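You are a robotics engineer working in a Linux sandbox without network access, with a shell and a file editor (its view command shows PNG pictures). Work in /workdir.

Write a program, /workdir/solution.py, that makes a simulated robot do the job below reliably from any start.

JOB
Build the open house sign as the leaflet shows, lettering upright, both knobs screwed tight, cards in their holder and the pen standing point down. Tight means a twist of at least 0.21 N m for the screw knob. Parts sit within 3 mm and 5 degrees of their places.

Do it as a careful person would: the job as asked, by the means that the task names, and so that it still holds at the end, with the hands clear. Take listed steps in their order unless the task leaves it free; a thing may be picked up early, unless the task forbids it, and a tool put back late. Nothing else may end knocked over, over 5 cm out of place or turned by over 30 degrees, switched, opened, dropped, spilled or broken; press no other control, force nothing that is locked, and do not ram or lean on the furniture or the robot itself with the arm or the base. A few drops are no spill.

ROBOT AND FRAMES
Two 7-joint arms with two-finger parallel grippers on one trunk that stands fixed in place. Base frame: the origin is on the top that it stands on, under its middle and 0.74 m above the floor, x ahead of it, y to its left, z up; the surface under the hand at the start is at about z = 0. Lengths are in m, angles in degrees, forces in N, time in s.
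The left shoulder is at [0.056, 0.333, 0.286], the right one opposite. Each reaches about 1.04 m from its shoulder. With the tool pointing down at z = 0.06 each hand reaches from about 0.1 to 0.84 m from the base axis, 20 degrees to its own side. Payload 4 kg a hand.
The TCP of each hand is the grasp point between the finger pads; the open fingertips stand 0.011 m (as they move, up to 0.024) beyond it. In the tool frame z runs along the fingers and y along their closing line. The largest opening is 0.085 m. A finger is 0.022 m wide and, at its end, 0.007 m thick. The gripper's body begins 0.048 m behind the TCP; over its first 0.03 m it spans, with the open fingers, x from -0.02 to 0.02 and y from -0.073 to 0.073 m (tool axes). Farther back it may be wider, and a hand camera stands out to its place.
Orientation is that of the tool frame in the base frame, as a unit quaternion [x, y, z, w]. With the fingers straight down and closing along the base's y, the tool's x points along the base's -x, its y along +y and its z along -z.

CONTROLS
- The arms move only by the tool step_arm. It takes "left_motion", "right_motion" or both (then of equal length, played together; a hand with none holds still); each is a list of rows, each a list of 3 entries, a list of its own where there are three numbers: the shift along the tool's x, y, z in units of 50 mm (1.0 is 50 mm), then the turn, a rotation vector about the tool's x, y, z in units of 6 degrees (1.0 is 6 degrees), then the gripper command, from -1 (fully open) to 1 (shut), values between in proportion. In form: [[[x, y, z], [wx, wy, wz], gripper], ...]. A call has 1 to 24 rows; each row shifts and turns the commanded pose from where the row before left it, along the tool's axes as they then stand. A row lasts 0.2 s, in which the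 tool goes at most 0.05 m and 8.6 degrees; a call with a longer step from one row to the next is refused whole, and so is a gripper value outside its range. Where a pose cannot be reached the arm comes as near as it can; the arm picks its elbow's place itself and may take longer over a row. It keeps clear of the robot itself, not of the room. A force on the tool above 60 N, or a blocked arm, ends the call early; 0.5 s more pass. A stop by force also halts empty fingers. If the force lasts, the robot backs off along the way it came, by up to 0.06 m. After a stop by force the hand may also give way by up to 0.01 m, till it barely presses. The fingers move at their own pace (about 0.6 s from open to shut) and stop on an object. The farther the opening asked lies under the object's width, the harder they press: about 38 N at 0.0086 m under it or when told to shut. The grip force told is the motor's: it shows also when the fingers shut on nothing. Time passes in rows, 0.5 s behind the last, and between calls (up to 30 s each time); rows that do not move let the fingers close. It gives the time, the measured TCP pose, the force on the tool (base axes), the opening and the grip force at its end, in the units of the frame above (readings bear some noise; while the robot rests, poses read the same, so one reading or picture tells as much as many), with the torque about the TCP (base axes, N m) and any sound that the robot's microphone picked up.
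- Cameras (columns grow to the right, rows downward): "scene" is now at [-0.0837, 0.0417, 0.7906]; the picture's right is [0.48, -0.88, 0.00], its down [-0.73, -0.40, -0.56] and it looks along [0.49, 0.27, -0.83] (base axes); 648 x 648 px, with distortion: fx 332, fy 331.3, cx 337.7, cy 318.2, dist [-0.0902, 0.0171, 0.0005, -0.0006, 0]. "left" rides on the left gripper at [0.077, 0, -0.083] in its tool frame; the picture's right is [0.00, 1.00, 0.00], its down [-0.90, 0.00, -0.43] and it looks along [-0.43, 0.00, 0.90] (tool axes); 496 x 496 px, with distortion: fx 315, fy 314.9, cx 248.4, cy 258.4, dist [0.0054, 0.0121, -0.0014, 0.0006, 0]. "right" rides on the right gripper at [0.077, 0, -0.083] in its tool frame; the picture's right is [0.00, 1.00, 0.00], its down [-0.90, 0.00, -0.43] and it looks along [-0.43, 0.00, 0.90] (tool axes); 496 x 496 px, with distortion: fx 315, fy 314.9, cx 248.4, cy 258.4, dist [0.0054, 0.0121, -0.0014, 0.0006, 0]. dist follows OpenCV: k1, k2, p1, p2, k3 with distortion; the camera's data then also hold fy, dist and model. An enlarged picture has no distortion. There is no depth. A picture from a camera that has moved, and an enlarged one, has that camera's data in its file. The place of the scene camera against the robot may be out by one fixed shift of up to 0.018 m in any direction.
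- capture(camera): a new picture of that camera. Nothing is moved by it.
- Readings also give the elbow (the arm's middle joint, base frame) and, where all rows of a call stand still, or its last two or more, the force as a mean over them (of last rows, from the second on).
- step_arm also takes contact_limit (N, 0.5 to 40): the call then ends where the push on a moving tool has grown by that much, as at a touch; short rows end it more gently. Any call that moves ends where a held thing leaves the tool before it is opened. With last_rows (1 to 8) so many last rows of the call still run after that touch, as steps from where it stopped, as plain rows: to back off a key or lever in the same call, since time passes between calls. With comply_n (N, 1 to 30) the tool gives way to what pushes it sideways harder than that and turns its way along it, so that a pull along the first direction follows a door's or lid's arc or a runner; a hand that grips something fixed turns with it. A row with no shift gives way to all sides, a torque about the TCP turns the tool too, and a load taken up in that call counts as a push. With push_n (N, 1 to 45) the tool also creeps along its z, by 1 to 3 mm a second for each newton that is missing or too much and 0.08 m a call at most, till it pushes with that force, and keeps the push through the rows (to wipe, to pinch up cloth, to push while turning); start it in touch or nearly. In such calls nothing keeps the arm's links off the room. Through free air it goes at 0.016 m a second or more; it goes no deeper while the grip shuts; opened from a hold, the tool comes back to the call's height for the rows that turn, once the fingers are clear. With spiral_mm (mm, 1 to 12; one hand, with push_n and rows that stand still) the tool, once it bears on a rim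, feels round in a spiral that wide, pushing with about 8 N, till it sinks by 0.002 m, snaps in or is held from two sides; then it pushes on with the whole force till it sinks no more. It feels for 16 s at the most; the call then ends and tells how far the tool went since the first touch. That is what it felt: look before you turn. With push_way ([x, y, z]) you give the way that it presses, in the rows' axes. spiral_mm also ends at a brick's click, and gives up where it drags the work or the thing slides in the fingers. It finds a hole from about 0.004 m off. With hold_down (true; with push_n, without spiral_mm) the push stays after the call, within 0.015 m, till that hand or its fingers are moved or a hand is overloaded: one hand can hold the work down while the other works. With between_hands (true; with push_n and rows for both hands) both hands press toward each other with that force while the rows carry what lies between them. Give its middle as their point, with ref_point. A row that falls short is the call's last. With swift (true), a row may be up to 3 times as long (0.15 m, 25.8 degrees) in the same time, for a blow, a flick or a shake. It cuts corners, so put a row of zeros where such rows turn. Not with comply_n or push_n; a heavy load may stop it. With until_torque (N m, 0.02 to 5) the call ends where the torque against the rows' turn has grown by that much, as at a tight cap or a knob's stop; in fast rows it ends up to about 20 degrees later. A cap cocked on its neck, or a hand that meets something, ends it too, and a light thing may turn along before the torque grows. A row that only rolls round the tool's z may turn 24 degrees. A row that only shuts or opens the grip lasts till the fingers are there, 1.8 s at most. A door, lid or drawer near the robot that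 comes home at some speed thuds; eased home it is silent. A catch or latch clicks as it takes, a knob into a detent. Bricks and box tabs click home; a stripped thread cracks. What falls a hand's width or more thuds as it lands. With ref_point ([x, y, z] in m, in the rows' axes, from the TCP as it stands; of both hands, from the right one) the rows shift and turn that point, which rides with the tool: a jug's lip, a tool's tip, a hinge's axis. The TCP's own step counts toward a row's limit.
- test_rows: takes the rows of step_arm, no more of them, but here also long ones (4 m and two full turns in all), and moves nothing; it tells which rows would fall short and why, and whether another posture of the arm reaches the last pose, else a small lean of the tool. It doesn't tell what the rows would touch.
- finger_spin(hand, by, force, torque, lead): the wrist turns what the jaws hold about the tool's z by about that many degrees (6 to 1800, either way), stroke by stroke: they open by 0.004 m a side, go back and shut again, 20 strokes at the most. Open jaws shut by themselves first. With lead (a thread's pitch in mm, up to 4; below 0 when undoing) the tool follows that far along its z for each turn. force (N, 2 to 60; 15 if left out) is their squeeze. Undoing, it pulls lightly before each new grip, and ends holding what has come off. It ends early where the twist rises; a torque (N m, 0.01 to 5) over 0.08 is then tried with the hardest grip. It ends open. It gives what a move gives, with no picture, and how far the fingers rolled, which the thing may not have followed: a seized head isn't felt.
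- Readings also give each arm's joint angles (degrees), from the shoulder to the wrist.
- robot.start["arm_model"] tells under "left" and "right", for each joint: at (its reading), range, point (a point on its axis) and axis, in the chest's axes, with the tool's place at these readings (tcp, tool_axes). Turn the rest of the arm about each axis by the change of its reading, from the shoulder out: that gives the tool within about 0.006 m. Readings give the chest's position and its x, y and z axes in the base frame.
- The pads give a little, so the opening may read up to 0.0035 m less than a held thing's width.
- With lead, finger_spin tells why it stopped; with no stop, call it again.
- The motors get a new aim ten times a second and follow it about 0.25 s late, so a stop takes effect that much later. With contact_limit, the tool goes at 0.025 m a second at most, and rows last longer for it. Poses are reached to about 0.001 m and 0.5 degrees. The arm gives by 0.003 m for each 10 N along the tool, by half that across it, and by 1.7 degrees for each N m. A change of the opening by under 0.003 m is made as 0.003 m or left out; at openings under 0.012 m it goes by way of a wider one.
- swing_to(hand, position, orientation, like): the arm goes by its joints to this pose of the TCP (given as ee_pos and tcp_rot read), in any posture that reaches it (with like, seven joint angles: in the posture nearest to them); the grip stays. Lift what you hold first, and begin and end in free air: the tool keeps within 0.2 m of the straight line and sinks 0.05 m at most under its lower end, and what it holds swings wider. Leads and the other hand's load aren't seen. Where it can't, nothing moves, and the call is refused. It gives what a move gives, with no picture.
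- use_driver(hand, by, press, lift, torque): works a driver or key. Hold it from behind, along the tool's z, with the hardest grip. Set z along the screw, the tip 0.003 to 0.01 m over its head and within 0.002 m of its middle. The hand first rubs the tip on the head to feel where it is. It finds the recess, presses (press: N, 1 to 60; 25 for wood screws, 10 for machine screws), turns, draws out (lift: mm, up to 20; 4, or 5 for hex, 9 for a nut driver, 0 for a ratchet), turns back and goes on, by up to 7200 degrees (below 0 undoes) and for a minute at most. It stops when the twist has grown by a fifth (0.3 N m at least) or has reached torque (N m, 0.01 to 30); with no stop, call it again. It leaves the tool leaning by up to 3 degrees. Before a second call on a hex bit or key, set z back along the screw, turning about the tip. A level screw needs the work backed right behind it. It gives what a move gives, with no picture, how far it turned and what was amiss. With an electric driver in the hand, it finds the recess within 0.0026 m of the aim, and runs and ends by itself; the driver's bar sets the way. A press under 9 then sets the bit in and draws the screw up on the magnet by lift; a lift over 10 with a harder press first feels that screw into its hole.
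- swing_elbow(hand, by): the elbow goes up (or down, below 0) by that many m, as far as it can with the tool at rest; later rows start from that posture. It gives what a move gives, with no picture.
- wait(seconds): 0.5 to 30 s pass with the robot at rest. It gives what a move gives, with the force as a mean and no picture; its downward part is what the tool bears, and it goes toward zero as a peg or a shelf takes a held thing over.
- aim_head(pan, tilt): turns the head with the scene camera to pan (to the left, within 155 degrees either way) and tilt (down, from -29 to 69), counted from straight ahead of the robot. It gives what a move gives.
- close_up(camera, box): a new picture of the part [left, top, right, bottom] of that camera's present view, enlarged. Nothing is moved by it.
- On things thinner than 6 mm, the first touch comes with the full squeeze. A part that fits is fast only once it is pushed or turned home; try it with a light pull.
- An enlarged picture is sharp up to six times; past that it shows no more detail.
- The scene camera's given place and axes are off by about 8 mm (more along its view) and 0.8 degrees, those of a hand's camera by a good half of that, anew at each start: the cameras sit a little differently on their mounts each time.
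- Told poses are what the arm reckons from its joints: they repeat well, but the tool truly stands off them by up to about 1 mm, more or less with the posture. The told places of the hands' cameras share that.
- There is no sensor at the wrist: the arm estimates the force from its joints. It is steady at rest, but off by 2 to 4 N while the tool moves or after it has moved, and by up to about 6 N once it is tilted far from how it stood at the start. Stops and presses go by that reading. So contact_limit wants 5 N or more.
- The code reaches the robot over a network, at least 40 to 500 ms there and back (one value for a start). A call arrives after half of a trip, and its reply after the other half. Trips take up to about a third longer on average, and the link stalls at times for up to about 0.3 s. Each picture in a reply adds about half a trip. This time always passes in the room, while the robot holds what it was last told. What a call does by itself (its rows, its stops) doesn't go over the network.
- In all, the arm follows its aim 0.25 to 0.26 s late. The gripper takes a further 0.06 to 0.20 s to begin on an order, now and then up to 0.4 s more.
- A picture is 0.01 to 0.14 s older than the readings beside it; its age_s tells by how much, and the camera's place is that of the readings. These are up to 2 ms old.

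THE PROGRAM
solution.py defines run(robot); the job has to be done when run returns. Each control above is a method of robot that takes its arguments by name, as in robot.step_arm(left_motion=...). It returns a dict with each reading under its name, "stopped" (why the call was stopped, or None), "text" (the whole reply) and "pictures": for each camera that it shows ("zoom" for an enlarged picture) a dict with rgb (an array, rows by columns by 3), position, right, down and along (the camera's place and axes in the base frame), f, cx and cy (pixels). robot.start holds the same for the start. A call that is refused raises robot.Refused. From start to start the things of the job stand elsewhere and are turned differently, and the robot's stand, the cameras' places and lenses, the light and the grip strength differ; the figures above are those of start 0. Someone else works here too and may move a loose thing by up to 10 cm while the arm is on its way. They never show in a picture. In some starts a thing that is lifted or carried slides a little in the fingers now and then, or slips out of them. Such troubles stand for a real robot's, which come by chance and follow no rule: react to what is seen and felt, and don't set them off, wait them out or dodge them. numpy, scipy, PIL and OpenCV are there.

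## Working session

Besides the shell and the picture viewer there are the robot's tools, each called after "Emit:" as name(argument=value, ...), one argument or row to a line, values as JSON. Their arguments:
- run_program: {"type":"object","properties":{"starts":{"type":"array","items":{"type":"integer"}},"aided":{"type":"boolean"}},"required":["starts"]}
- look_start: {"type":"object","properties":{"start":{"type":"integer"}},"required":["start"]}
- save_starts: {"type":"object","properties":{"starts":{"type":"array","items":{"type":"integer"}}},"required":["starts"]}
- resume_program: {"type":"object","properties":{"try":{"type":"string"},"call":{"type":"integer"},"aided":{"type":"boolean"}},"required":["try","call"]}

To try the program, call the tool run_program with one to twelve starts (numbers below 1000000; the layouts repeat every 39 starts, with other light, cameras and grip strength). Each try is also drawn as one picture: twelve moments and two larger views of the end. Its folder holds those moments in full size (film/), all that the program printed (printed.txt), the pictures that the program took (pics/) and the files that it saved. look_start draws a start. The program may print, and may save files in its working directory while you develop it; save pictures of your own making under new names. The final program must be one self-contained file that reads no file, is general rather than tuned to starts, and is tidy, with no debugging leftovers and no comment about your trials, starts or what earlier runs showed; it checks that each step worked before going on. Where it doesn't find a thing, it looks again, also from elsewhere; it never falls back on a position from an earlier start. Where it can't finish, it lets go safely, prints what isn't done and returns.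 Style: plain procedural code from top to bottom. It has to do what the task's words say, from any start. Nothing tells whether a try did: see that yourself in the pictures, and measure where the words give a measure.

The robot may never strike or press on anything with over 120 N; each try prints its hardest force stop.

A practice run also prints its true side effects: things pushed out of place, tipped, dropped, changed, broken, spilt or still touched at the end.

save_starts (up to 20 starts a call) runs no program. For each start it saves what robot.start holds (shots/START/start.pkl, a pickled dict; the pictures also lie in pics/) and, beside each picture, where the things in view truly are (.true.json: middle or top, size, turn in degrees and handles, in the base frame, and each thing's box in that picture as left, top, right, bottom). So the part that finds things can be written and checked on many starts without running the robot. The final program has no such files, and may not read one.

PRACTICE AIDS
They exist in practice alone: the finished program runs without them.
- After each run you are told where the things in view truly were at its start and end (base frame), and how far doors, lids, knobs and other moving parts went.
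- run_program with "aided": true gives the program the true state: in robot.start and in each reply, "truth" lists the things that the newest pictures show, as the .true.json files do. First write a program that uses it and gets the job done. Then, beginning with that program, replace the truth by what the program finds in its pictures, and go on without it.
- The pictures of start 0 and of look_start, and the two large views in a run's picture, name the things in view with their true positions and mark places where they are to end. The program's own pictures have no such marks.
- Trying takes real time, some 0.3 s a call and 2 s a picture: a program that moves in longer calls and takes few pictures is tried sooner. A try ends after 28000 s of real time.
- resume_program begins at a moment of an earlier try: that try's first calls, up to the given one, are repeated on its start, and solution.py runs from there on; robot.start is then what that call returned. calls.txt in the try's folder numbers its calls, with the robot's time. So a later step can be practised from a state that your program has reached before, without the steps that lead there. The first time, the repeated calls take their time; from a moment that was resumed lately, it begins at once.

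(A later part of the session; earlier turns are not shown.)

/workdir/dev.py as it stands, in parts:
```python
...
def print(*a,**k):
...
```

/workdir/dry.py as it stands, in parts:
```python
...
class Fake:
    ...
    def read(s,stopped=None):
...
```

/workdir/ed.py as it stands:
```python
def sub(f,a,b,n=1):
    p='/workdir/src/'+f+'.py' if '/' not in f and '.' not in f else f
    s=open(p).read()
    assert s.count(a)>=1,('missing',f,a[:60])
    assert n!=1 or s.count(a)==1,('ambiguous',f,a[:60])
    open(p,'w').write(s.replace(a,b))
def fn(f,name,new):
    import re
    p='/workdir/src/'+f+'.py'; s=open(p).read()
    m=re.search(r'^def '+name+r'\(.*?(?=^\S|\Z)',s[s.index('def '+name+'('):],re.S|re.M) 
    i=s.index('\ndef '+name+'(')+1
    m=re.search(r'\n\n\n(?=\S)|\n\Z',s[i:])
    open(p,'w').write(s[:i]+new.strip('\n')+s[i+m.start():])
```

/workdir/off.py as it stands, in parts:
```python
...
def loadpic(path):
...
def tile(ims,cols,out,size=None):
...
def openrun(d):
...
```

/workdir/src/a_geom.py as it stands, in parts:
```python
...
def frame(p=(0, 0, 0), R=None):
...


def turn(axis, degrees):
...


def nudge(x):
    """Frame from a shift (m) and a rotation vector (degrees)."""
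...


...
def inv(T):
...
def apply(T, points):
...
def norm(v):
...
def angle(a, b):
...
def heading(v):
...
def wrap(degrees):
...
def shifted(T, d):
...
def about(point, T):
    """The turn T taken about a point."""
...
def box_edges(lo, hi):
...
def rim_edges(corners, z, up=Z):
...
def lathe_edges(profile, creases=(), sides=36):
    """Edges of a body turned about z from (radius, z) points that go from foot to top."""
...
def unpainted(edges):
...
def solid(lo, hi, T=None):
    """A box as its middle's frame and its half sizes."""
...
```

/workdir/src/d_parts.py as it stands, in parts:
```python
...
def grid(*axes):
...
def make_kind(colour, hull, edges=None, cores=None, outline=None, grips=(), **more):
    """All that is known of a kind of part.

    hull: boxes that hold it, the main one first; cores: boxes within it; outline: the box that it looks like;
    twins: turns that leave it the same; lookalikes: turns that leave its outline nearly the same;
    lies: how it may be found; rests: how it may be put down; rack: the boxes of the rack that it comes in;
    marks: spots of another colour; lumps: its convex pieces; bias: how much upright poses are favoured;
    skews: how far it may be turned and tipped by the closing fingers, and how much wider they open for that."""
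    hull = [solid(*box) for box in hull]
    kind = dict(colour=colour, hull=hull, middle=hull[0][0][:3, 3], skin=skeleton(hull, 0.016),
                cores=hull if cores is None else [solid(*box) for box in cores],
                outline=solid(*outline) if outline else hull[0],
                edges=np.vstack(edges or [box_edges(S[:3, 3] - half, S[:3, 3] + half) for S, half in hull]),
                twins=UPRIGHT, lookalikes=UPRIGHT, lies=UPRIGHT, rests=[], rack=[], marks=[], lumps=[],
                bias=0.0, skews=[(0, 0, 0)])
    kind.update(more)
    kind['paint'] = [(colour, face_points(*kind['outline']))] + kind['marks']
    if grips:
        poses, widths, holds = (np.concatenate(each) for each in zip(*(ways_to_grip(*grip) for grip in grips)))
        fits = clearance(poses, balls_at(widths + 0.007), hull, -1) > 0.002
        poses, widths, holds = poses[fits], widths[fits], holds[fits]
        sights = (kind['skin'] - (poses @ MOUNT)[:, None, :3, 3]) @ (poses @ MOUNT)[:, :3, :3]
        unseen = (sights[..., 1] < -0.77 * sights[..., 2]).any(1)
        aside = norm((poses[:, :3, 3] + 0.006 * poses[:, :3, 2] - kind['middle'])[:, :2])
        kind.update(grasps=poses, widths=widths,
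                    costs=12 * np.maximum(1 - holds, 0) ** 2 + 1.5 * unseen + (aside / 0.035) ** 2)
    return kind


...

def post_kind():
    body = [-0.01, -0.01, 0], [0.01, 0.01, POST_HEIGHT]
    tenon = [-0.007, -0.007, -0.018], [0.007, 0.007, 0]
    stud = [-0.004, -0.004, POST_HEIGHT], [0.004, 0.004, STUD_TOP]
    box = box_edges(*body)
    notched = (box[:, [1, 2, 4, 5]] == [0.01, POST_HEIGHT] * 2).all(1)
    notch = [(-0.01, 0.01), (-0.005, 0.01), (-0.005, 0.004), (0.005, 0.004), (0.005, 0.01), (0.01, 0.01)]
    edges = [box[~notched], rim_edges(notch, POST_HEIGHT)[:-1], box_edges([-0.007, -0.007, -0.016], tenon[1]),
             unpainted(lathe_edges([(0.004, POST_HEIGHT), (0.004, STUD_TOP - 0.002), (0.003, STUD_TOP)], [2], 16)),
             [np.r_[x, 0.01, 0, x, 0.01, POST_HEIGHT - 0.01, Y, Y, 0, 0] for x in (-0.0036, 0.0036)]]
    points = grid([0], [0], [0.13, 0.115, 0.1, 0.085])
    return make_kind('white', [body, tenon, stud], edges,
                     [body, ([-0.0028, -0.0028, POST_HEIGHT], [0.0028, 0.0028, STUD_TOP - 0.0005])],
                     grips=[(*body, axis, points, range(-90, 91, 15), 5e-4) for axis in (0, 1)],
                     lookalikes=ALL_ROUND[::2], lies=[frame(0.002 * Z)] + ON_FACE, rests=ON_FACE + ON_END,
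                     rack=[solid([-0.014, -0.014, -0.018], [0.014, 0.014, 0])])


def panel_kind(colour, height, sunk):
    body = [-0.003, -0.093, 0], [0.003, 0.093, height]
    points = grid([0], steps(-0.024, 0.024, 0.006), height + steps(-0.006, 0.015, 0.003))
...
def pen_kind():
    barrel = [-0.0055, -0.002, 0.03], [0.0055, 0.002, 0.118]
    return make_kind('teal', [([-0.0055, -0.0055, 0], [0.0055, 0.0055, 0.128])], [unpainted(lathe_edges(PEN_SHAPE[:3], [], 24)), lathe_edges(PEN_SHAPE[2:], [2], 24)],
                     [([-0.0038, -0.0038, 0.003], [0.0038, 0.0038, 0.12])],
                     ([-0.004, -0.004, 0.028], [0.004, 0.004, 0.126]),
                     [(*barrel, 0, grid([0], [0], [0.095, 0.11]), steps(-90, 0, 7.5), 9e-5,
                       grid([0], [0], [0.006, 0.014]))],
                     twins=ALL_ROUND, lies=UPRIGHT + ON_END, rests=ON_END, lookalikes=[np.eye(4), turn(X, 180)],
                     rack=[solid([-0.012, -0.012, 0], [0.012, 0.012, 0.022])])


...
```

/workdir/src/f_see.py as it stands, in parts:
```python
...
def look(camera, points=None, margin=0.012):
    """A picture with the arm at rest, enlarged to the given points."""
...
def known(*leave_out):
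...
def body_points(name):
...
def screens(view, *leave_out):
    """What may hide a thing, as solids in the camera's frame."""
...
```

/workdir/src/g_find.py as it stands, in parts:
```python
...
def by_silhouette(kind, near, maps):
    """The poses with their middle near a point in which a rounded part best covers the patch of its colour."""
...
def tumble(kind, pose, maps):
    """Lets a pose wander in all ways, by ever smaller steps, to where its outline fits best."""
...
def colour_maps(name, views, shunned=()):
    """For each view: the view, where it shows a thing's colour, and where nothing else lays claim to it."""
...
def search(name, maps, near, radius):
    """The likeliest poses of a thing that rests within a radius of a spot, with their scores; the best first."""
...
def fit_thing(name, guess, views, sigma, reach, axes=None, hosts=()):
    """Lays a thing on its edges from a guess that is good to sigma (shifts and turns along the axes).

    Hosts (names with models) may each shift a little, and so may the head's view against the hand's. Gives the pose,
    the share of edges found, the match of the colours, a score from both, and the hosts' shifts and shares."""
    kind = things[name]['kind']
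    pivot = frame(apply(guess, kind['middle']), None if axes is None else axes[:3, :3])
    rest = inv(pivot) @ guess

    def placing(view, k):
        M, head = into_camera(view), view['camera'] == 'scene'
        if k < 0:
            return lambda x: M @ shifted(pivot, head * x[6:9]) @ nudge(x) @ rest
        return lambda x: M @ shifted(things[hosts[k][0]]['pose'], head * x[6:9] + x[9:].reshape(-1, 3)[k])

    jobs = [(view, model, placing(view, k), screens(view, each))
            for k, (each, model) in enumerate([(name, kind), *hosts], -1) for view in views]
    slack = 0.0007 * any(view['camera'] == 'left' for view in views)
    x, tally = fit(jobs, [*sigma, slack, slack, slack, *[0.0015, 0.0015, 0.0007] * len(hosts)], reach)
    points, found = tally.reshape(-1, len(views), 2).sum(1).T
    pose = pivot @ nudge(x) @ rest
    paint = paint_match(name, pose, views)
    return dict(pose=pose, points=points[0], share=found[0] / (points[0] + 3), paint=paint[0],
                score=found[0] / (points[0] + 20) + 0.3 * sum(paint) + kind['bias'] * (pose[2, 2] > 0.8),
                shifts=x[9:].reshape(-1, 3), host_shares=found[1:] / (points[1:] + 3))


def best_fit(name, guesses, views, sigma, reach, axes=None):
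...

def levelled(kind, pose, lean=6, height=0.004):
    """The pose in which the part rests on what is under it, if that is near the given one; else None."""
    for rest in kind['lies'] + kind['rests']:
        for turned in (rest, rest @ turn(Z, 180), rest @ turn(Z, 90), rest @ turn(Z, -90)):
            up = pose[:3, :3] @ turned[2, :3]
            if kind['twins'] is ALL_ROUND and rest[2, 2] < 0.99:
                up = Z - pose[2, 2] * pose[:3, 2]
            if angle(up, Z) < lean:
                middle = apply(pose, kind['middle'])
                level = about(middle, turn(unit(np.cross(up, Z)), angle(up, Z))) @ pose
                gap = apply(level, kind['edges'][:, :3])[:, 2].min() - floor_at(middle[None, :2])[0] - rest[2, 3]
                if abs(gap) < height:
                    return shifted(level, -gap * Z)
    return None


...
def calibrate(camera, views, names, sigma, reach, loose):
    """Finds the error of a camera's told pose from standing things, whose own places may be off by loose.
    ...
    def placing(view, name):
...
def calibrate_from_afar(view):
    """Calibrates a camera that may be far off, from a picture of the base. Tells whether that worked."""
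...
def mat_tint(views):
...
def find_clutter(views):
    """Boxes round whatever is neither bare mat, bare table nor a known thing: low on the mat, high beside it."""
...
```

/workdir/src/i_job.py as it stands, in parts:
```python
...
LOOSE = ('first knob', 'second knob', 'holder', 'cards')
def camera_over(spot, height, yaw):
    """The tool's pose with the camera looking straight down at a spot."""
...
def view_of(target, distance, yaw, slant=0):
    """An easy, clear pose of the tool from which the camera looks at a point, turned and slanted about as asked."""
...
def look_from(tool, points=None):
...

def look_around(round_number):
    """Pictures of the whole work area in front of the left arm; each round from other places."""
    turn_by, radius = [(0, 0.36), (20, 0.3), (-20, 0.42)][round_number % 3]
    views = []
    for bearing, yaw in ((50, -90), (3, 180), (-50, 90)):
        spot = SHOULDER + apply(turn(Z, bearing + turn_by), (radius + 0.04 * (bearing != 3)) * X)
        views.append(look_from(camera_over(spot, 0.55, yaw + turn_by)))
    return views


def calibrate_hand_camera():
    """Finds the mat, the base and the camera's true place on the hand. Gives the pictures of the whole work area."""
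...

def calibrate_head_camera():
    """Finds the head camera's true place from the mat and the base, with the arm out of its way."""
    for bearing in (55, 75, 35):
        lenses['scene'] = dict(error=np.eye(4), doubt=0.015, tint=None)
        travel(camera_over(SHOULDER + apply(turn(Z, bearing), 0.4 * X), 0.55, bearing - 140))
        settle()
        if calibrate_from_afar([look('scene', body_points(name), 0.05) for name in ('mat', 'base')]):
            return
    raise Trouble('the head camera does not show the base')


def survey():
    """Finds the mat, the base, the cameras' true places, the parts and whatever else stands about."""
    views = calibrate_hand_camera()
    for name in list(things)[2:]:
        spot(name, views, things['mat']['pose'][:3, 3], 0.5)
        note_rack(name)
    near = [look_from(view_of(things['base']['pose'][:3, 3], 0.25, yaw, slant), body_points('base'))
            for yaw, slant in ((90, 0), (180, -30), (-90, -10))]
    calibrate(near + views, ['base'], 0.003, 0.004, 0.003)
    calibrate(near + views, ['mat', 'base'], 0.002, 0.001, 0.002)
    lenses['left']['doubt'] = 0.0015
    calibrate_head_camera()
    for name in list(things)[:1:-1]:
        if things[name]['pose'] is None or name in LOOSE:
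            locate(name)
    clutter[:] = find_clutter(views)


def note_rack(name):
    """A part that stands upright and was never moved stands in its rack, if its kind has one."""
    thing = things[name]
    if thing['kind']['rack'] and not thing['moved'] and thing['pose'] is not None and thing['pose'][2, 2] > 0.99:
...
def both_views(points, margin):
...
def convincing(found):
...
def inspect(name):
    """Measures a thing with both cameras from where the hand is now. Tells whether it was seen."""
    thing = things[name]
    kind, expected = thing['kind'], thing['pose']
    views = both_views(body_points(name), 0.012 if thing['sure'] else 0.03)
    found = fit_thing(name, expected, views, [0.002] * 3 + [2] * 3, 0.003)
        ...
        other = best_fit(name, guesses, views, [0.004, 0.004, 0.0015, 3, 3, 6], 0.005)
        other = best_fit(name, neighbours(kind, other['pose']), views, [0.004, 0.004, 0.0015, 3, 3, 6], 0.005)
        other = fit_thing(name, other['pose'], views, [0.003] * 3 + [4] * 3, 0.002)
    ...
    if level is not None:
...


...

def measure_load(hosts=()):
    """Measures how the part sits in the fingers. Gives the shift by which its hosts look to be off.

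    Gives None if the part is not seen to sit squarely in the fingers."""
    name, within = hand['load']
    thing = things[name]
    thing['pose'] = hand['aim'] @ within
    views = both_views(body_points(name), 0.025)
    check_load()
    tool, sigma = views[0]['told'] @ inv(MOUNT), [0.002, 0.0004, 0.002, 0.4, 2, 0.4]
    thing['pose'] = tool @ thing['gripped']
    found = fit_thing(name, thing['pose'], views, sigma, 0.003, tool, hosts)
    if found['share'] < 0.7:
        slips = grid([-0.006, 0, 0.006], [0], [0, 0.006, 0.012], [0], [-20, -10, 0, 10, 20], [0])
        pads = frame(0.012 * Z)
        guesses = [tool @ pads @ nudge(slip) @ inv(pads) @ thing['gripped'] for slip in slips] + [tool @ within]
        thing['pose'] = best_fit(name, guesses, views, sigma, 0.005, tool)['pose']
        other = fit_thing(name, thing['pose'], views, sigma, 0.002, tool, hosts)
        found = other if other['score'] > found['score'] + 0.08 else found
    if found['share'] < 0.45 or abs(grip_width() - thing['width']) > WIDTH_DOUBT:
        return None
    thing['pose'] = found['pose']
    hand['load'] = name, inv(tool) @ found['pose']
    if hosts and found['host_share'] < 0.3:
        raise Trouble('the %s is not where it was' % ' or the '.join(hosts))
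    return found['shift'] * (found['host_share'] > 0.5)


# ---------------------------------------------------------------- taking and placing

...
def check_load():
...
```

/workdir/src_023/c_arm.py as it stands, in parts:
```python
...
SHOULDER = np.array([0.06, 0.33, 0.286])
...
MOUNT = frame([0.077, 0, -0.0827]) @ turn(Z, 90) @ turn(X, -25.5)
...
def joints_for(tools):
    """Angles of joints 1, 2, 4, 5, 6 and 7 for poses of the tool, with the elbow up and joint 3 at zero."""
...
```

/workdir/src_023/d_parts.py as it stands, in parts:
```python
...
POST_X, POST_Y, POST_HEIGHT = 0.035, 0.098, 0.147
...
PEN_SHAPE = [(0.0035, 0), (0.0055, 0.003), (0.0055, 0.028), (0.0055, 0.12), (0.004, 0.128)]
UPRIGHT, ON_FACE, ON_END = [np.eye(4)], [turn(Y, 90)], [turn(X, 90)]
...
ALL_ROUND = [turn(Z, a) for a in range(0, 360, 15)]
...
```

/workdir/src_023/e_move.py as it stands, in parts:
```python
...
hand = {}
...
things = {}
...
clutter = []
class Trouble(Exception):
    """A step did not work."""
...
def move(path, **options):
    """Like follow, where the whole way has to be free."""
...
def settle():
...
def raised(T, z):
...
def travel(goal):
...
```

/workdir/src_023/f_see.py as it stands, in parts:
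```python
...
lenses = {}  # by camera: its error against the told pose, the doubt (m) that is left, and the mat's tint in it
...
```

```bash
cd /workdir && python sm.py 23 | cut -c1-170
```

```text
023_start0 ['391 608.1 END cpu 100 pics 100'] picks 12 lowerings 12 BAD cap rail 11mm 5deg; screw knob 231mm 0deg; screw knob 341mm 0deg; card holder 318mm 64deg worst 2.
    Traceback (most recent call last):
    ValueError: operands could not be broadcast together with shapes (0,) (540,) 
023_start67 ['358 739.0 END cpu 102 pics 95'] picks 6 lowerings 9 (no truth)
    326 673.1 TROUBLE in put : the green strip has slid too far in the fingers
    341 698.3 TROUBLE in put : the green strip has slid too far in the fingers
    353 718.2 TROUBLE in bring : the green strip is not in its place
    353 718.2 PRINT Stopped: the green strip is not in its place. Not in place: green strip, red panel, blue strip, rail, first knob, second knob, holder,
023_start41 ['366 612.5 END cpu 129 pics 97'] picks 9 lowerings 11 BAD red sign panel 268mm 0deg; blue sign strip 300mm 0deg; cap rail 190mm 0deg; screw knob 231mm 0deg w
    349 573.5 TROUBLE in put : the green strip has slid too far in the fingers
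    361 589.7 TROUBLE in bring : the green strip is not in its place
    361 589.7 PRINT Stopped: the green strip is not in its place. Not in place: green strip, red panel, blue strip, rail, first knob, second knob, holder,
023_start40 ['108 236.8 END cpu 36 pics 35'] picks 0 lowerings 0 (no truth)
    107 232.8 TROUBLE in locate : the holder was not found
    107 232.8 PRINT Stopped: the holder was not found. Not in place: first post, second post, green strip, red panel, blue strip, rail, first knob, second
023_start59 ['236 380.8 END cpu 59 pics 56'] picks 6 lowerings 6 (no truth)
    212 335.1 TROUBLE in put : the green strip has slid too far in the fingers
    220 347.6 TROUBLE in put : the green strip has slid too far in the fingers
    231 361.9 TROUBLE in bring : the green strip is not in its place
    231 361.9 PRINT Stopped: the green strip is not in its place. Not in place: green strip, red panel, blue strip, rail, first knob, second knob, holder,
023_start66 ['539 1264.5 END cpu 135 pics 127'] picks 16 lowerings 14 (no truth)
    345 534.7 stop: step_arm stopped in row 4 (left hand): the held thing left the tool; the commanded pose is now the measured one F [0.0, 0.0, -0.6] w 0
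    346 537.2 TROUBLE in move : the arm was stopped: stopped in row 4 (left hand): the held thing left the tool; the commanded pose is now the measured on
    500 1159.7 TROUBLE in take : the holder is not rightly between the fingers
    521 1206.3 TROUBLE in take : the holder is not rightly between the fingers
    531 1225.5 TROUBLE in plan_move : there is no way to grip the holder
    537 1241.4 TROUBLE in plan_move : there is no way to grip the holder
    538 1254.5 PRINT Stopped: there is no way to grip the holder. Not in place: holder, cards, pen.
023_start51 ['446 1366.0 END cpu 103 pics 104'] picks 13 lowerings 11 BAD screw knob 194mm 123deg; card holder 361mm 40deg; business card pack 394mm 17deg; guest pen 226m
     81 150.2 stop: step_arm stopped in row 9 (left hand): the held thing left the tool; the commanded pose is now the measured one F [-1.4, -0.3, 1.5] w 
     81 150.2 SOUND ['thud']
     82 153.7 TROUBLE in move : the arm was stopped: stopped in row 9 (left hand): the held thing left the tool; the commanded pose is now the measured on
    385 768.0 stop: step_arm stopped in row 4 (left hand): the held thing left the tool; the commanded pose is now the measured one F [-0.1, -0.5, 1.2] w 
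    385 768.0 SOUND ['thud']
    386 770.3 TROUBLE in move : the arm was stopped: stopped in row 4 (left hand): the held thing left the tool; the commanded pose is now the measured on
    416 809.6 stop: finger_spin the grip shut on nothing F [0.3, 0.5, 0.9] w 0.0075
    ... 3 more
    445 1358.2 PRINT Stopped: there is no way to grip the second knob. Not in place: second knob, holder, cards, pen.
023_start7 ['217 329.8 END cpu 57 pics 55'] picks 6 lowerings 5 (no truth)
    201 302.6 stop: step_arm stopped in row 4 (left hand): the held thing left the tool; the commanded pose is now the measured one F [0.7, 0.5, 0.4] w 0.
    201 302.6 SOUND ['thud']
    202 304.9 TROUBLE in move : the arm was stopped: stopped in row 4 (left hand): the held thing left the tool; the commanded pose is now the measured on
    209 311.9 TROUBLE in plan_move : there is no way to grip the green strip
    215 318.4 TROUBLE in plan_move : there is no way to grip the green strip
    216 321.1 PRINT Stopped: there is no way to grip the green strip. Not in place: green strip, red panel, blue strip, rail, first knob, second knob, hol
023_start55 ['346 526.5 END cpu 85 pics 87'] picks 9 lowerings 11 (no truth)
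    231 357.6 TROUBLE in put : the green strip has slid too far in the fingers
    277 418.1 TROUBLE in put : the green strip has slid too far in the fingers
    324 483.1 TROUBLE in put : the green strip has slid too far in the fingers
    332 494.6 TROUBLE in put : the green strip has slid too far in the fingers
    341 506.7 TROUBLE in bring : the green strip is not in its place
    341 506.7 PRINT Stopped: the green strip is not in its place. Not in place: green strip, red panel, blue strip, rail, first knob, second knob, holder,
023_start72 ['567 1254.2 END cpu 117 pics 130'] picks 17 lowerings 17 BAD grooved post 3mm 1deg; grooved post 3mm 2deg; screw knob 3mm 0deg; screw knob 3mm 0deg worst 2.2
    371 734.2 TROUBLE in measure_load : the second post or the rail is not where it was
    462 1076.1 TROUBLE in take : the cards is not rightly between the fingers
023_start64 ['549 1250.6 END cpu 118 pics 128'] picks 15 lowerings 20 OK worst 1.4mm 3deg
    482 1123.5 TROUBLE in plan_move : there is no way to grip the cards
023_start54 ['296 530.0 END cpu 76 pics 70'] picks 3 lowerings 2 (no truth)
    118 218.5 stop: step_arm stopped in row 3 (left hand): the held thing left the tool; the commanded pose is now the measured one F [0.1, -0.4, -1.4] w 
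    119 221.0 TROUBLE in move : the arm was stopped: stopped in row 3 (left hand): the held thing left the tool; the commanded pose is now the measured on
    158 272.8 TROUBLE in take : the fingers met something on the way to the second knob
    173 300.2 TROUBLE in take : the fingers met something on the way to the second knob
    189 331.4 TROUBLE in take : the fingers met something on the way to the second knob
    204 357.7 TROUBLE in take : the fingers met something on the way to the second knob
    218 380.0 TROUBLE in take : the fingers met something on the way to the second knob
    ... 6 more
    295 517.4 PRINT Stopped: the second knob is not in its place. Not in place: first post, second post, green strip, red panel, blue strip, rail, first k
```

```bash
cd /workdir && ./lg 023_start7 190 212 | cut -c1-200; sed -n '196,203p' runs/023_start7/calls.txt | cut -c1-400; ./lg 023_start66 338 356 | cut -c1-200;  sed -n '341,347p' runs/023_start66/calls.txt | cut -c1-300; ls runs/023_start7 runs/023_start7/film
```

```text
191 289.2    fit green strip pic 190 n 1 sh 0.66 p 0.79 (0.3246 0.6447 0.0233 y89.9 t0.5) err[-0.4 -0.3  0.3] T[y-90 t0] 
191 289.2    fit green strip pic 190 n 3 sh 0.67 p 0.79 (0.3245 0.6447 0.0232 y89.9 t0.9) err[-0.5 -0.3  0.2] T[y-90 t0] 
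191 289.2    fit green strip pic 190 n 10 sh 0.68 p 0.80 (0.3244 0.6447 0.0234 y89.8 t1.7) err[-0.6 -0.3  0.4] T[y-90 t0] 
191 289.2    fit green strip pic 190 n 1 sh 0.72 p 0.76 (0.3243 0.6446 0.0244 y89.5 t3.4) err[-0.7 -0.4  1.4] T[y-90 t0] 
191 289.2    fit green strip pic 190 n 1 sh 0.65 p 0.80 (0.3246 0.6447 0.0230 y90.0 t0.0) err[-0.4 -0.3  0. ] T[y-90 t0] 
191 289.2 plan green strip cost 6.5 tool (0.325 0.639 0.050 lean 9 cam 90) grasp [ 0. -6. 42.] to [0.331, 0.39, 0.034] t0 0.1s
194 294.5    fit green strip pic 194 n 1 sh 0.83 p 0.89 (0.3250 0.6448 0.0230 y89.9 t0.0) err[ 0.  -0.2  0. ] T[y-90 t0] 
194 294.5 plan green strip cost 2.2 tool (0.325 0.639 0.050 lean 9 cam 90) grasp [ 0. -6. 42.] to [0.331, 0.39, 0.034] t0 0.1s
198 299.9 grip 0.000 -> 0.0060 23.9
201 302.6    stop: step_arm stopped in row 4 (left hand): the held thing left the tool; the commanded pose is now the measured one F [0.7, 0.5, 0.4] w 0.0
201 302.6    SOUND ['thud']
202 304.9 TROUBLE in move : the arm was stopped: stopped in row 4 (left hand): the held thing left the tool; the commanded pose is now the measured one
203 305.9 PRINT the arm was stopped: stopped in row 4 (left hand): the held thing left the tool; the commanded pose is now the measured one; trying again
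209 311.9    fit green strip pic 208 n 1 sh 0.29 p 0.01 (0.3558 0.5282 0.2446 y88.7 t0.6) err[  8.8 -52.8 206.6] T[y-91 t10] 
209 311.9    fit green strip pic 208 n 3 sh 0.83 p 0.74 (0.3439 0.5718 0.0229 y-92.8 t0.9) err[ -3.1  -9.2 -15.1] T[y-91 t10] 
209 311.9    fit green strip pic 208 n 10 sh 0.84 p 0.75 (0.3444 0.5818 0.0229 y-92.7 t1.1) err[ -2.6   0.8 -15.1] T[y-91 t10] 
209 311.9    fit green strip pic 208 n 1 sh 0.83 p 0.75 (0.3444 0.5819 0.0224 y-92.6 t1.4) err[ -2.6   0.9 -15.6] T[y-91 t10] 
209 311.9    fit green strip pic 208 n 1 sh 0.83 p 0.77 (0.3442 0.5817 0.0230 y-92.7 t0.0) err[ -2.8   0.7 -15. ] T[y-91 t10] 
209 311.9 NOT IN PLACE green strip [ 12.9 191.7 -26.   -0.    0.  177.5]
209 311.9 TROUBLE in plan_move : there is no way to grip the green strip
210 314.3 PRINT there is no way to grip the green strip; trying again
192 312.3    fit green strip pic 191 n 1 sh 0.54 p 0.61 (0.3214 0.6946 0.0231 y90.0 t0.3) err[-3.6 -0.4  0.1] T[y-90 t0] 
192 312.3    fit green strip pic 191 n 3 sh 0.56 p 0.85 (0.3239 0.6946 0.0229 y90.1 t0.1) err[-1.1 -0.4 -0.1] T[y-90 t0] 
192 312.3    fit green strip pic 191 n 10 sh 0.56 p 0.86 (0.3239 0.6946 0.0228 y90.2 t0.5) err[-1.1 -0.4 -0.2] T[y-90 t0] 
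192 312.3    fit green strip pic 191 n 1 sh 0.56 p 0.87 (0.3240 0.6945 0.0224 y90.2 t1.0) err[-1.  -0.5 -0.6] T[y-90 t0] 
192 312.3    fit green strip pic 191 n 1 sh 0.55 p 0.85 (0.3239 0.6946 0.0230 y90.1 t0.0) err[-1.1 -0.4  0. ] T[y-90 t0] 
192 312.3 plan green strip cost 6.1 tool (0.324 0.689 0.050 lean 9 cam 90) grasp [ 0. -6. 42.] to [0.33, 0.44, 0.034] t0 0.1s
195 317.3    fit green strip pic 195 n 1 sh 0.82 p 0.94 (0.3246 0.6947 0.0230 y90.2 t0.0) err[-0.4 -0.3  0. ] T[y-90 t0] 
195 317.3 plan green strip cost 1.9 tool (0.325 0.689 0.050 lean 9 cam 90) grasp [ 0. -6. 42.] to [0.33, 0.44, 0.034] t0 0.1s
199 322.9 grip 0.000 -> 0.0059 21.5
206 330.5    fit green strip pic 205 n 1 sh 0.63 p 0.72 (0.3292 0.4389 0.2312 y90.0 t0.3) err[-0.8 -1.1  1.2] T[y-90 t1] host 0.83
206 330.5    fit green strip pic 205 n 46 sh 0.61 p 0.80 (0.3292 0.4412 0.2306 y90.0 t0.2) err[-0.8  1.2  0.6] T[y-90 t1] 
206 330.5    fit green strip pic 205 n 1 sh 0.62 p 0.80 (0.3291 0.4405 0.2313 y89.9 t0.4) err[-0.9  0.5  1.3] T[y-90 t1] host 0.84
206 330.5 load moved [ 0.4 -0.8 -1.3 -0.2  0.1 -0.1] host shift [-0.  -0.7  0. ] w 0.0059
212 339.4    fit green strip pic 211 n 1 sh 0.78 p 0.78 (0.3293 0.4390 0.1800 y90.0 t0.2) err[-0.7 -1.   1. ] T[y-90 t1] 
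212 339.4 load moved [ 0.  -0.  -0.1  0.2 -0.2  0.1] host shift [0. 0. 0.] w 0.0059
196 296.4 s step_arm
197 298.7 s step_arm
198 299.9 s step_arm
199 301.0 s step_arm
200 302.6 s step_arm
201 303.8 s step_arm
202 304.9 s wait
203 305.9 s wait
339 527.9    fit blue strip pic 339 n 1 sh 0.60 p 0.70 (0.2085 0.6444 0.0230 y88.8 t0.0) err[-1.5 -0.6  0. ] T[y-90 t0] 
339 527.9 plan blue strip cost -0.5 tool (0.208 0.644 0.050 lean 0 cam 89) grasp [ 0.  0. 42.] to [0.28, 0.39, 0.15] t0 0.1s
343 533.5 grip 0.000 -> 0.0064 24.9
345 534.7    stop: step_arm stopped in row 4 (left hand): the held thing left the tool; the commanded pose is now the measured one F [0.0, 0.0, -0.6] w 0.0
346 537.2 TROUBLE in move : the arm was stopped: stopped in row 4 (left hand): the held thing left the tool; the commanded pose is now the measured one
347 538.3 PRINT the arm was stopped: stopped in row 4 (left hand): the held thing left the tool; the commanded pose is now the measured one; trying again
353 543.0    fit blue strip pic 352 n 1 sh 0.43 p 0.02 (0.2086 0.6453 0.1918 y89.5 t0.1) err[ -1.4   0.3 168.8] T[y-90 t0] 
353 543.0    fit blue strip pic 352 n 3 sh 0.92 p 0.62 (0.2099 0.6451 0.0227 y89.9 t1.2) err[-0.1  0.1 -0.3] T[y-90 t0] 
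353 543.0    fit blue strip pic 352 n 10 sh 0.92 p 0.63 (0.2102 0.6452 0.0225 y89.9 t2.1) err[ 0.2  0.2 -0.5] T[y-90 t0] 
353 543.0    fit blue strip pic 352 n 1 sh 0.93 p 0.64 (0.2104 0.6451 0.0219 y89.9 t3.4) err[ 0.4  0.1 -1.1] T[y-90 t0] 
353 543.0    fit blue strip pic 352 n 1 sh 0.90 p 0.73 (0.2097 0.6451 0.0230 y90.0 t0.0) err[-0.3  0.1  0. ] T[y-90 t0] 
353 543.0 NOT IN PLACE blue strip [ -71.1  255.  -142.     0.    -0.     0.2]
353 543.0 plan blue strip cost 5.1 tool (0.210 0.645 0.050 lean 0 cam -90) grasp [ 0.  0. 42.] to [0.28, 0.39, 0.15] t0 0.2s
341 529.9 s step_arm
342 532.2 s step_arm
343 533.5 s step_arm
344 534.7 s step_arm
345 536.0 s step_arm
346 537.2 s wait
347 538.3 s wait
runs/023_start7:
calls.txt
end.pkl
film
film.png
first.pkl
log.txt
pics
printed.txt
rec.pkl
solution.py

runs/023_start7/film:
00_0s.png
01_21s.png
02_49s.png
03_74s.png
04_96s.png
05_115s.png
06_149s.png
07_182s.png
08_214s.png
09_264s.png
10_311s.png
11_330s.png
```

```bash
cd /workdir && python - <<'E'
__name__='x'; exec(open('/workdir/bs.py').read())
ims=[]
for d,c in (('023_start7',202),('023_start66',346),('023_start51',386),('023_start54',119)):
    openrun(d); ids=[i for i in sorted(PICS) if i>c][:2]; print(d,ids)
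    ims+=[loadpic(PICS[i])['rgb'] for i in ids]
tile(ims,4,'a.png',450)
E
```

```text
023_start7 [208, 209]
023_start66 [352, 353]
023_start51 [392, 393]
023_start54 [125, 126]
```

View /workdir/a.png

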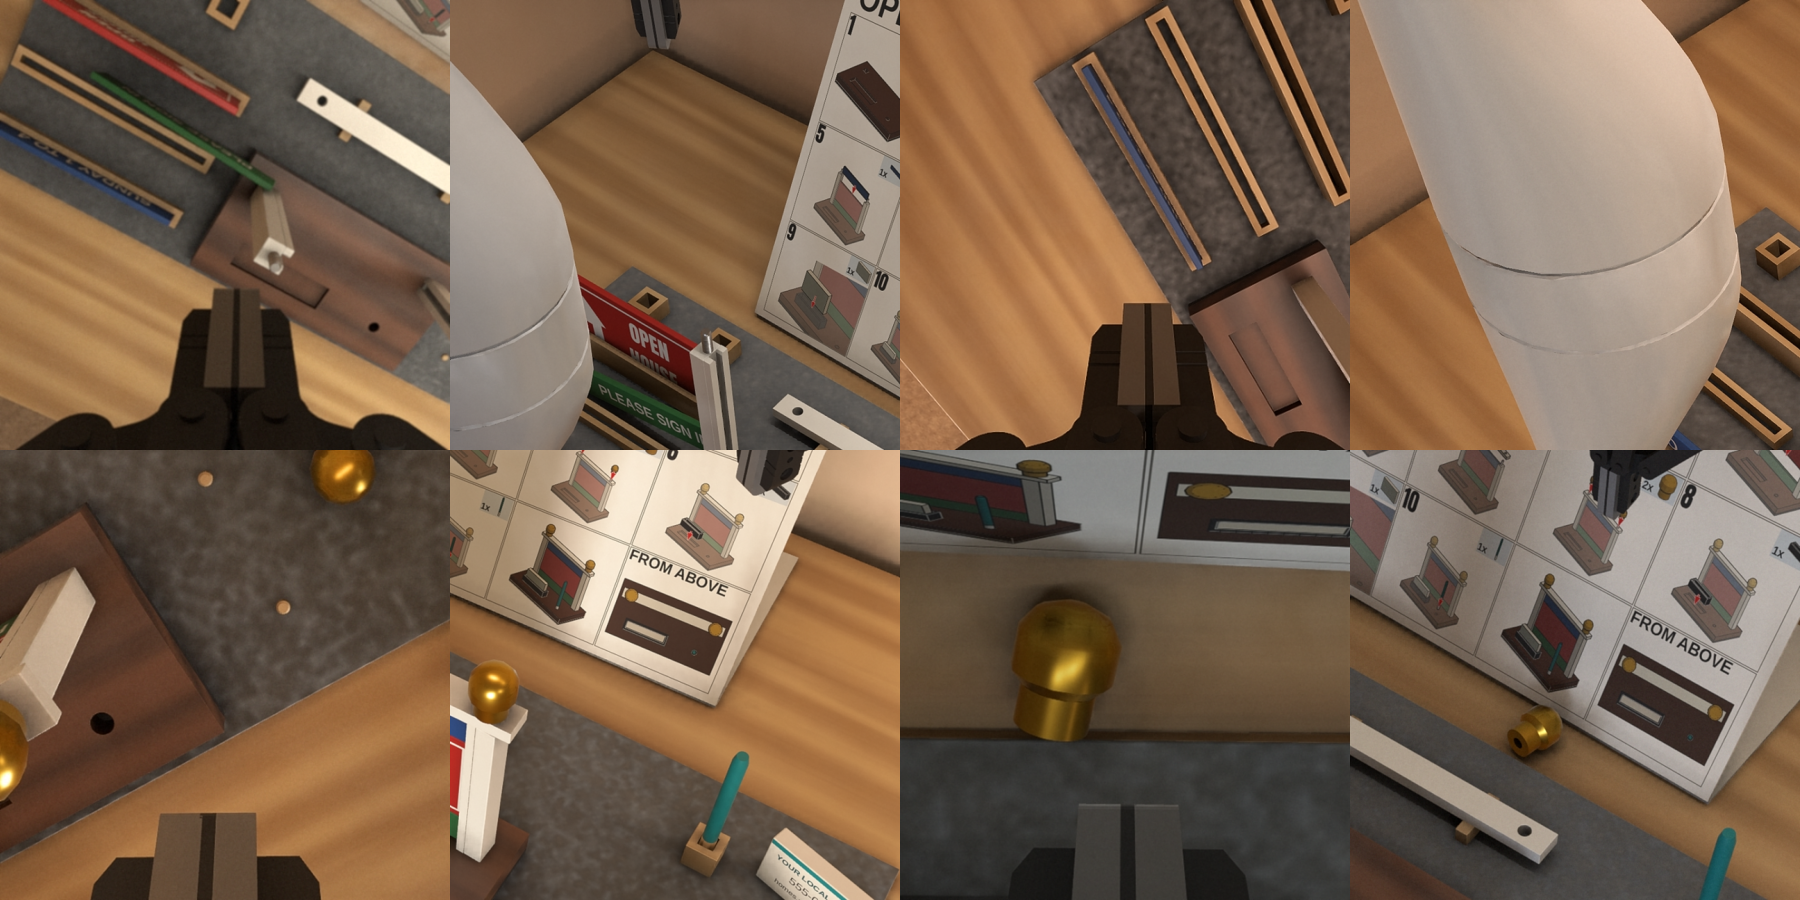

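```bash
cd /workdir && python - <<'E'
from ed import *
# ---- parts
sub('d_parts',"""    marks: spots of another colour; lumps: its convex pieces; bias: how much upright poses are favoured;
""","""    marks: spots of another colour; lumps: its convex pieces; bias: how much upright poses are favoured;
    mouth: the edges by which other parts are lined up with it;
""")
sub('d_parts',"""    kind.update(more)
""","""    kind.update({'mouth': kind['edges'], **more})
""")
fn('d_parts','post_kind','''
def post_kind():
    body = [-0.01, -0.01, 0], [0.01, 0.01, POST_HEIGHT]
    tenon = [-0.007, -0.007, -0.018], [0.007, 0.007, 0]
    stud = [-0.004, -0.004, POST_HEIGHT], [0.004, 0.004, STUD_TOP]
    box = box_edges(*body)
    notched = (box[:, [1, 2, 4, 5]] == [0.01, POST_HEIGHT] * 2).all(1)
    notch = [(-0.01, 0.01), (-0.005, 0.01), (-0.005, 0.004), (0.005, 0.004), (0.005, 0.01), (0.01, 0.01)]
    edges = np.vstack([
        box[~notched], rim_edges(notch, POST_HEIGHT)[:-1], box_edges([-0.007, -0.007, -0.016], tenon[1]),
        unpainted(lathe_edges([(0.004, POST_HEIGHT), (0.004, STUD_TOP - 0.002), (0.003, STUD_TOP)], [2], 16)),
        [np.r_[x, 0.01, 0, x, 0.01, POST_HEIGHT - 0.01, Y, Y, 0, 0] for x in (-0.0036, 0.0036)]])
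    points = grid([0], [0], [0.13, 0.115, 0.1, 0.085])
    return make_kind('white', [body, tenon, stud], [edges],
                     [body, ([-0.0028, -0.0028, POST_HEIGHT], [0.0028, 0.0028, STUD_TOP - 0.0005])],
                     grips=[(*body, axis, points, range(-90, 91, 15), 5e-4) for axis in (0, 1)],
                     lookalikes=ALL_ROUND[::2], lies=[frame(0.002 * Z)] + ON_FACE, rests=ON_FACE + ON_END,
                     mouth=edges[edges[:, [2, 5]].min(1) >= POST_HEIGHT],
                     rack=[solid([-0.014, -0.014, -0.018], [0.014, 0.014, 0])])
''')
sub('d_parts',"""    return make_kind('teal', [([-0.0055, -0.0055, 0], [0.0055, 0.0055, 0.128])], [unpainted(lathe_edges(PEN_SHAPE[:3], [], 24)), lathe_edges(PEN_SHAPE[2:], [2], 24)],
""","""    return make_kind('teal', [([-0.0055, -0.0055, 0], [0.0055, 0.0055, 0.128])],
                     [unpainted(lathe_edges(PEN_SHAPE[:3], [], 24)), lathe_edges(PEN_SHAPE[2:], [2], 24)],
""")
# ---- finding
sub('g_find',"""    Hosts (names with models) may each shift a little, and so may the head's view against the hand's. Gives the pose,
    the share of edges found, the match of the colours, a score from both, and the hosts' shifts and shares.\"\"\"""","""    Hosts may each shift a little, and so may the head's view against the hand's. Gives the pose, the share of edges
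    found, the match of the colours, a score from both, the hosts' shifts, and the share of their edges that is amiss.\"\"\"""")
sub('g_find',"things[hosts[k][0]]['pose']","things[hosts[k]]['pose']")
sub('g_find',"""    jobs = [(view, model, placing(view, k), screens(view, each))
            for k, (each, model) in enumerate([(name, kind), *hosts], -1) for view in views]
""","""    models = {name: kind, **{host: dict(things[host]['kind'], edges=things[host]['kind']['mouth']) for host in hosts}}
    jobs = [(view, models[each], placing(view, k), screens(view, each))
            for k, each in enumerate(models, -1) for view in views]
""")
sub('g_find',"host_shares=found[1:] / (points[1:] + 3))","amiss=np.sum(points[1:] - found[1:]) / (np.sum(points[1:]) + 20))")
fn('g_find','neighbours','''
def candidates(name, views):
    """Poses that a thing may have near where it is thought to be."""
    thing, kind, maps = things[name], things[name]['kind'], colour_maps(name, views)
    found = search(name, maps, apply(thing['pose'], kind['middle']), 0.05)
    poses = [pose for score, pose in found[:3] if score > 0.6 * found[0][0]]
    if thing['moved'] or not kind['rack']:
        poses = [tumble(kind, pose, maps) for pose in poses[:2]] + poses
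    if poses and kind['lumps']:
        poses = by_silhouette(kind, apply(poses[0], kind['middle']), maps)
    return [each for pose in [thing['pose'], *poses] for each in lookalikes(kind, pose)]


def judge(name, guesses, views, seats):
    """The best fit from the guesses. A part is taken to rest level or in a seat unless it clearly looks otherwise."""
    thing, kind = things[name], things[name]['kind']
    fits = [fit_thing(name, seat, views, [0.001, 0.001, 0, 0.7, 0.7, 1.5], 0.003) for seat in seats]
    length = np.eye(3)[np.argmax(kind['outline'][1])]
    if thing['moved'] or not kind['rack']:
        loosely = [0.004, 0.004, 0.002, 3, 3, 6]
        pose = best_fit(name, guesses, views, loosely, 0.005)['pose']
        free = best_fit(name, [pose @ frame(slide * length) for slide in (0, -0.006, 0.006)], views, loosely, 0.004)
        fits.append(dict(free, score=free['score'] - 0.1))
        guesses = [free['pose'], *guesses]
    levels = [pose for pose in (levelled(kind, guess) for guess in guesses) if pose is not None]
    if levels:
        flatly = [0.004, 0.004, 0, 0, 0, 6]
        pose = best_fit(name, levels, views, flatly, 0.005)['pose']
        slides = [0, -0.006, 0.006] if abs(pose[2, :3] @ length) < 0.1 else [0]
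        fits.append(best_fit(name, [pose @ frame(slide * length) for slide in slides], views, flatly, 0.003))
    return max(fits, key=lambda each: each['score'])
''')
sub('g_find',"def levelled(kind, pose, lean=6, height=0.004):","def levelled(kind, pose):")
sub('g_find',"if angle(up, Z) < lean:","if angle(up, Z) < 15:")
sub('g_find',"if abs(gap) < height:","if abs(gap) < 0.006:")
# ---- job
fn('i_job','look_around','''
def look_around(round_number):
    """Pictures of the whole work area in front of the left arm; each round from other places."""
    turn_by, radius = [(0, 0.36), (20, 0.3), (-20, 0.42)][round_number % 3]
    views = []
    for bearing, yaw in ((-50, 90), (3, 180), (50, -90)):
        spot = SHOULDER + apply(turn(Z, bearing + turn_by), (radius + 0.04 * (bearing != 3)) * X)
        views.append(look_from(camera_over(spot, 0.55, yaw + turn_by)))
    return views
''')
fn('i_job','calibrate_head_camera','''
def calibrate_head_camera():
    """Finds the head camera's true place from the mat and the base, with the arm out of its way.

    Gives its picture of the whole work area, and closer ones of the mat's thirds."""
    thirds = [apply(things['mat']['pose'], grid([-0.14, 0.14], [y - 0.12, y + 0.12], [0, 0.1])) for y in (-0.24, 0, 0.24)]
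    for bearing in (90, 70, 50):
        lenses['scene'] = dict(error=np.eye(4), doubt=0.015, tint=None)
        travel(camera_over(SHOULDER + apply(turn(Z, bearing), 0.42 * X), 0.55, bearing - 140))
        settle()
        views = [look('scene', body_points('mat'), 0.12)] + [look('scene', points, 0.03) for points in thirds]
        lenses['scene']['tint'] = mat_tint(views[:1])
        if calibrate_from_afar(views[2]) and calibrate('scene', views, ['mat', 'base'], 0.015, 0.008, 0) > 0.5:
            lenses['scene']['doubt'] = 0.002
            return views
    raise Trouble('the head camera does not show the base')
''')
fn('i_job','survey','''
def survey():
    """Finds the mat, the base, the cameras' true places, the parts and whatever else stands about."""
    far = calibrate_hand_camera()
    whole, *thirds = calibrate_head_camera()
    for name in list(things)[2:]:
        spot(name, far + [whole], things['mat']['pose'][:3, 3], 0.5)
        note_rack(name)
    near = [look_from(view_of(things['base']['pose'][:3, 3], 0.25, yaw, slant), body_points('base'))
            for yaw, slant in ((-90, -10), (180, -30), (90, 0))]
    calibrate('left', near + far, ['base'], 0.003, 0.004, 0.003)
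    calibrate('left', near + far, ['mat', 'base'], 0.002, 0.001, 0.002)
    lenses['left']['doubt'] = 0.0015
    standing = ['base'] + [name for name in things if things[name]['rack']]
    for sigma, reach in ((0.008, 0.006), (0.004, 0.002)):
        calibrate('scene', near + far + thirds, standing, sigma, reach, 0.003)
    for name in list(things)[:1:-1]:
        if things[name]['pose'] is None or name in LOOSE:
            locate(name)
    clutter[:] = find_clutter(far)
''')
fn('i_job','look_at','''
def look_at(name, distance, aside):
    """Goes to where the camera has a good view of a thing, as far as its place is known."""
    at = apply(things[name]['pose'], things[name]['kind']['middle'])
    travel(view_of(at, distance + norm(things[name]['kind']['outline'][1]), heading(at - SHOULDER) + 180 + aside, -25))
''')
fn('i_job','locate','''
def locate(name, goals=()):
    """Measures a thing from two sides. If it is not where it was thought to be, looks round there, then everywhere."""
    thing, shunned = things[name], []
    move([raised(hand['aim'], 0.1)], pace=0.03)
    for attempt in range(6):
        if thing['pose'] is not None:
            side = 40 * np.sign(wrap(heading(hand['aim'][:3, 0]) - heading(thing['pose'][:3, 3] - SHOULDER)))
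            look_at(name, 0.22, side)
            settle()
            first = look('left', body_points(name), 0.04)
            look_at(name, 0.22, -side)
            if inspect(name, goals, [first]):
                return
            at = apply(thing['pose'], thing['kind']['middle'])
            shunned = [solid(at - 0.03, at + 0.03)] * (attempt in (2, 4))
        if attempt == 0 and thing['pose'] is not None:
            look_at(name, 0.4, 0)
            spot(name, both_views(at[None], 0.25), at, 0.2)
        elif attempt < 5:
            views = look_around(attempt) + [look('scene', body_points('mat'), 0.12)]
            spot(name, views, things['mat']['pose'][:3, 3], 0.55, shunned)
    raise Trouble('the %s was not found' % name)
''')
fn('i_job','inspect','''
def seats_near(name, goals):
    """The goals' poses that a part is near to, each turned as the part is."""
    kind, pose = things[name]['kind'], things[name]['pose']
    seats = [min((goal['pose'] @ twin for twin in kind['twins']), key=lambda seat: norm((seat - pose).ravel()))
             for goal in goals if goal['hosts'] and not goal['cost']]
    return [seat for seat in seats if norm(seat[:3, 3] - pose[:3, 3]) < 0.02]


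def inspect(name, goals=(), earlier=()):
    """Measures a thing with both cameras from where the hand is now. Tells whether it was seen."""
    thing, seats = things[name], seats_near(name, goals)
    views = [*earlier, *both_views(body_points(name), 0.012 if thing['sure'] else 0.04)]
    found = judge(name, [thing['pose']], views, seats)
    if not thing['sure'] or found['share'] < 0.7 or not convincing(found):
        other = judge(name, candidates(name, views), views, seats)
        found = other if other['score'] > found['score'] + 0.06 * thing['sure'] else found
    thing['sure'] = convincing(found)
    if thing['sure']:
        thing['pose'] = found['pose']
        note_rack(name)
    return thing['sure']
''')
fn('i_job','measure_load','''
def measure_load(hosts=()):
    """Measures how the part sits in the fingers. Gives the shift and turn by which its hosts look to be off."""
    name, within = hand['load']
    thing = things[name]
    thing['pose'] = hand['aim'] @ within
    views = both_views(np.vstack([body_points(name), body_points(name) - 0.025 * Z * bool(hosts)]), 0.015)
    check_load()
    tool, sigma = views[0]['told'] @ inv(MOUNT), [0.002, 0.0004, 0.002, 0.4, 2, 0.4]
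    thing['pose'] = tool @ within
    found = fit_thing(name, thing['pose'], views, sigma, 0.003, tool, hosts)
    if found['share'] < 0.7:
        slips = grid([-0.006, 0, 0.006], [0], [0, 0.006, 0.012], [0], [-20, -10, 0, 10, 20], [0])
        pads = frame(0.012 * Z)
        guesses = [tool @ pads @ nudge(slip) @ inv(pads) @ thing['gripped'] for slip in slips]
        thing['pose'] = best_fit(name, guesses, views, sigma, 0.005, tool)['pose']
        other = fit_thing(name, thing['pose'], views, sigma, 0.002, tool, hosts)
        found = other if other['score'] > found['score'] + 0.08 else found
    if found['share'] > 0.4:
        hand['load'] = name, inv(tool) @ found['pose']
    thing['pose'] = tool @ hand['load'][1]
    if found['amiss'] > 0.7:
        raise Trouble('the %s is not where it was' % ' or the '.join(hosts))
    if not hosts:
        return np.eye(4)
    spots = np.array([things[host]['pose'][:3, 3] for host in hosts])
    lines = [each[-1] - each[0] for each in (spots, spots + found['shifts'])]
    return shifted(about(spots.mean(0), turn(Z, heading(lines[1]) - heading(lines[0]))), found['shifts'].mean(0))
''')
E
grep -n "def camera_over" -A3 src/i_job.py; python - <<'E'
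exec(open('/workdir/off.py').read())
for yaw in (0,90,180,-90):
    T=camera_over(np.array([0.4,0.33,0]),0.3,yaw); print(yaw,'tool x heading',heading(T[:3,0]),'j7',joints_for(T[None])[0].round())
for b in (90,70,50):
    T=camera_over(SHOULDER + apply(turn(Z, b), 0.42 * X), 0.55, b - 140); print(T[:3,3],joints_for(T[None])[0].round())
E
```

```text
7:def camera_over(spot, height, yaw):
8-    """The tool's pose with the camera looking straight down at a spot."""
9-    return frame([*spot[:2], height]) @ turn(Z, yaw) @ DOWN @ turn(Z, 90) @ inv(MOUNT)
10-
0 tool x heading 180.0 j7 [  3.  34.  87.  -1.  84. 178.]
90 tool x heading -90.00000000000001 j7 [-22.  20. 112. -27.  61. 128.]
180 tool x heading -7.395360907955264e-15 j7 [  8.  -5. 143.  12.  17. -19.]
-90 tool x heading 90.00000000000001 j7 [  30.   20.  112.   25.   64. -134.]
[0.082 0.724 0.442] [-65.  -1.  88.  23.  82. -66.]
[0.215 0.693 0.442] [-45.  -1.  88.  23.  82. -66.]
[0.33  0.618 0.442] [-25.  -1.  88.  23.  82. -66.]
```

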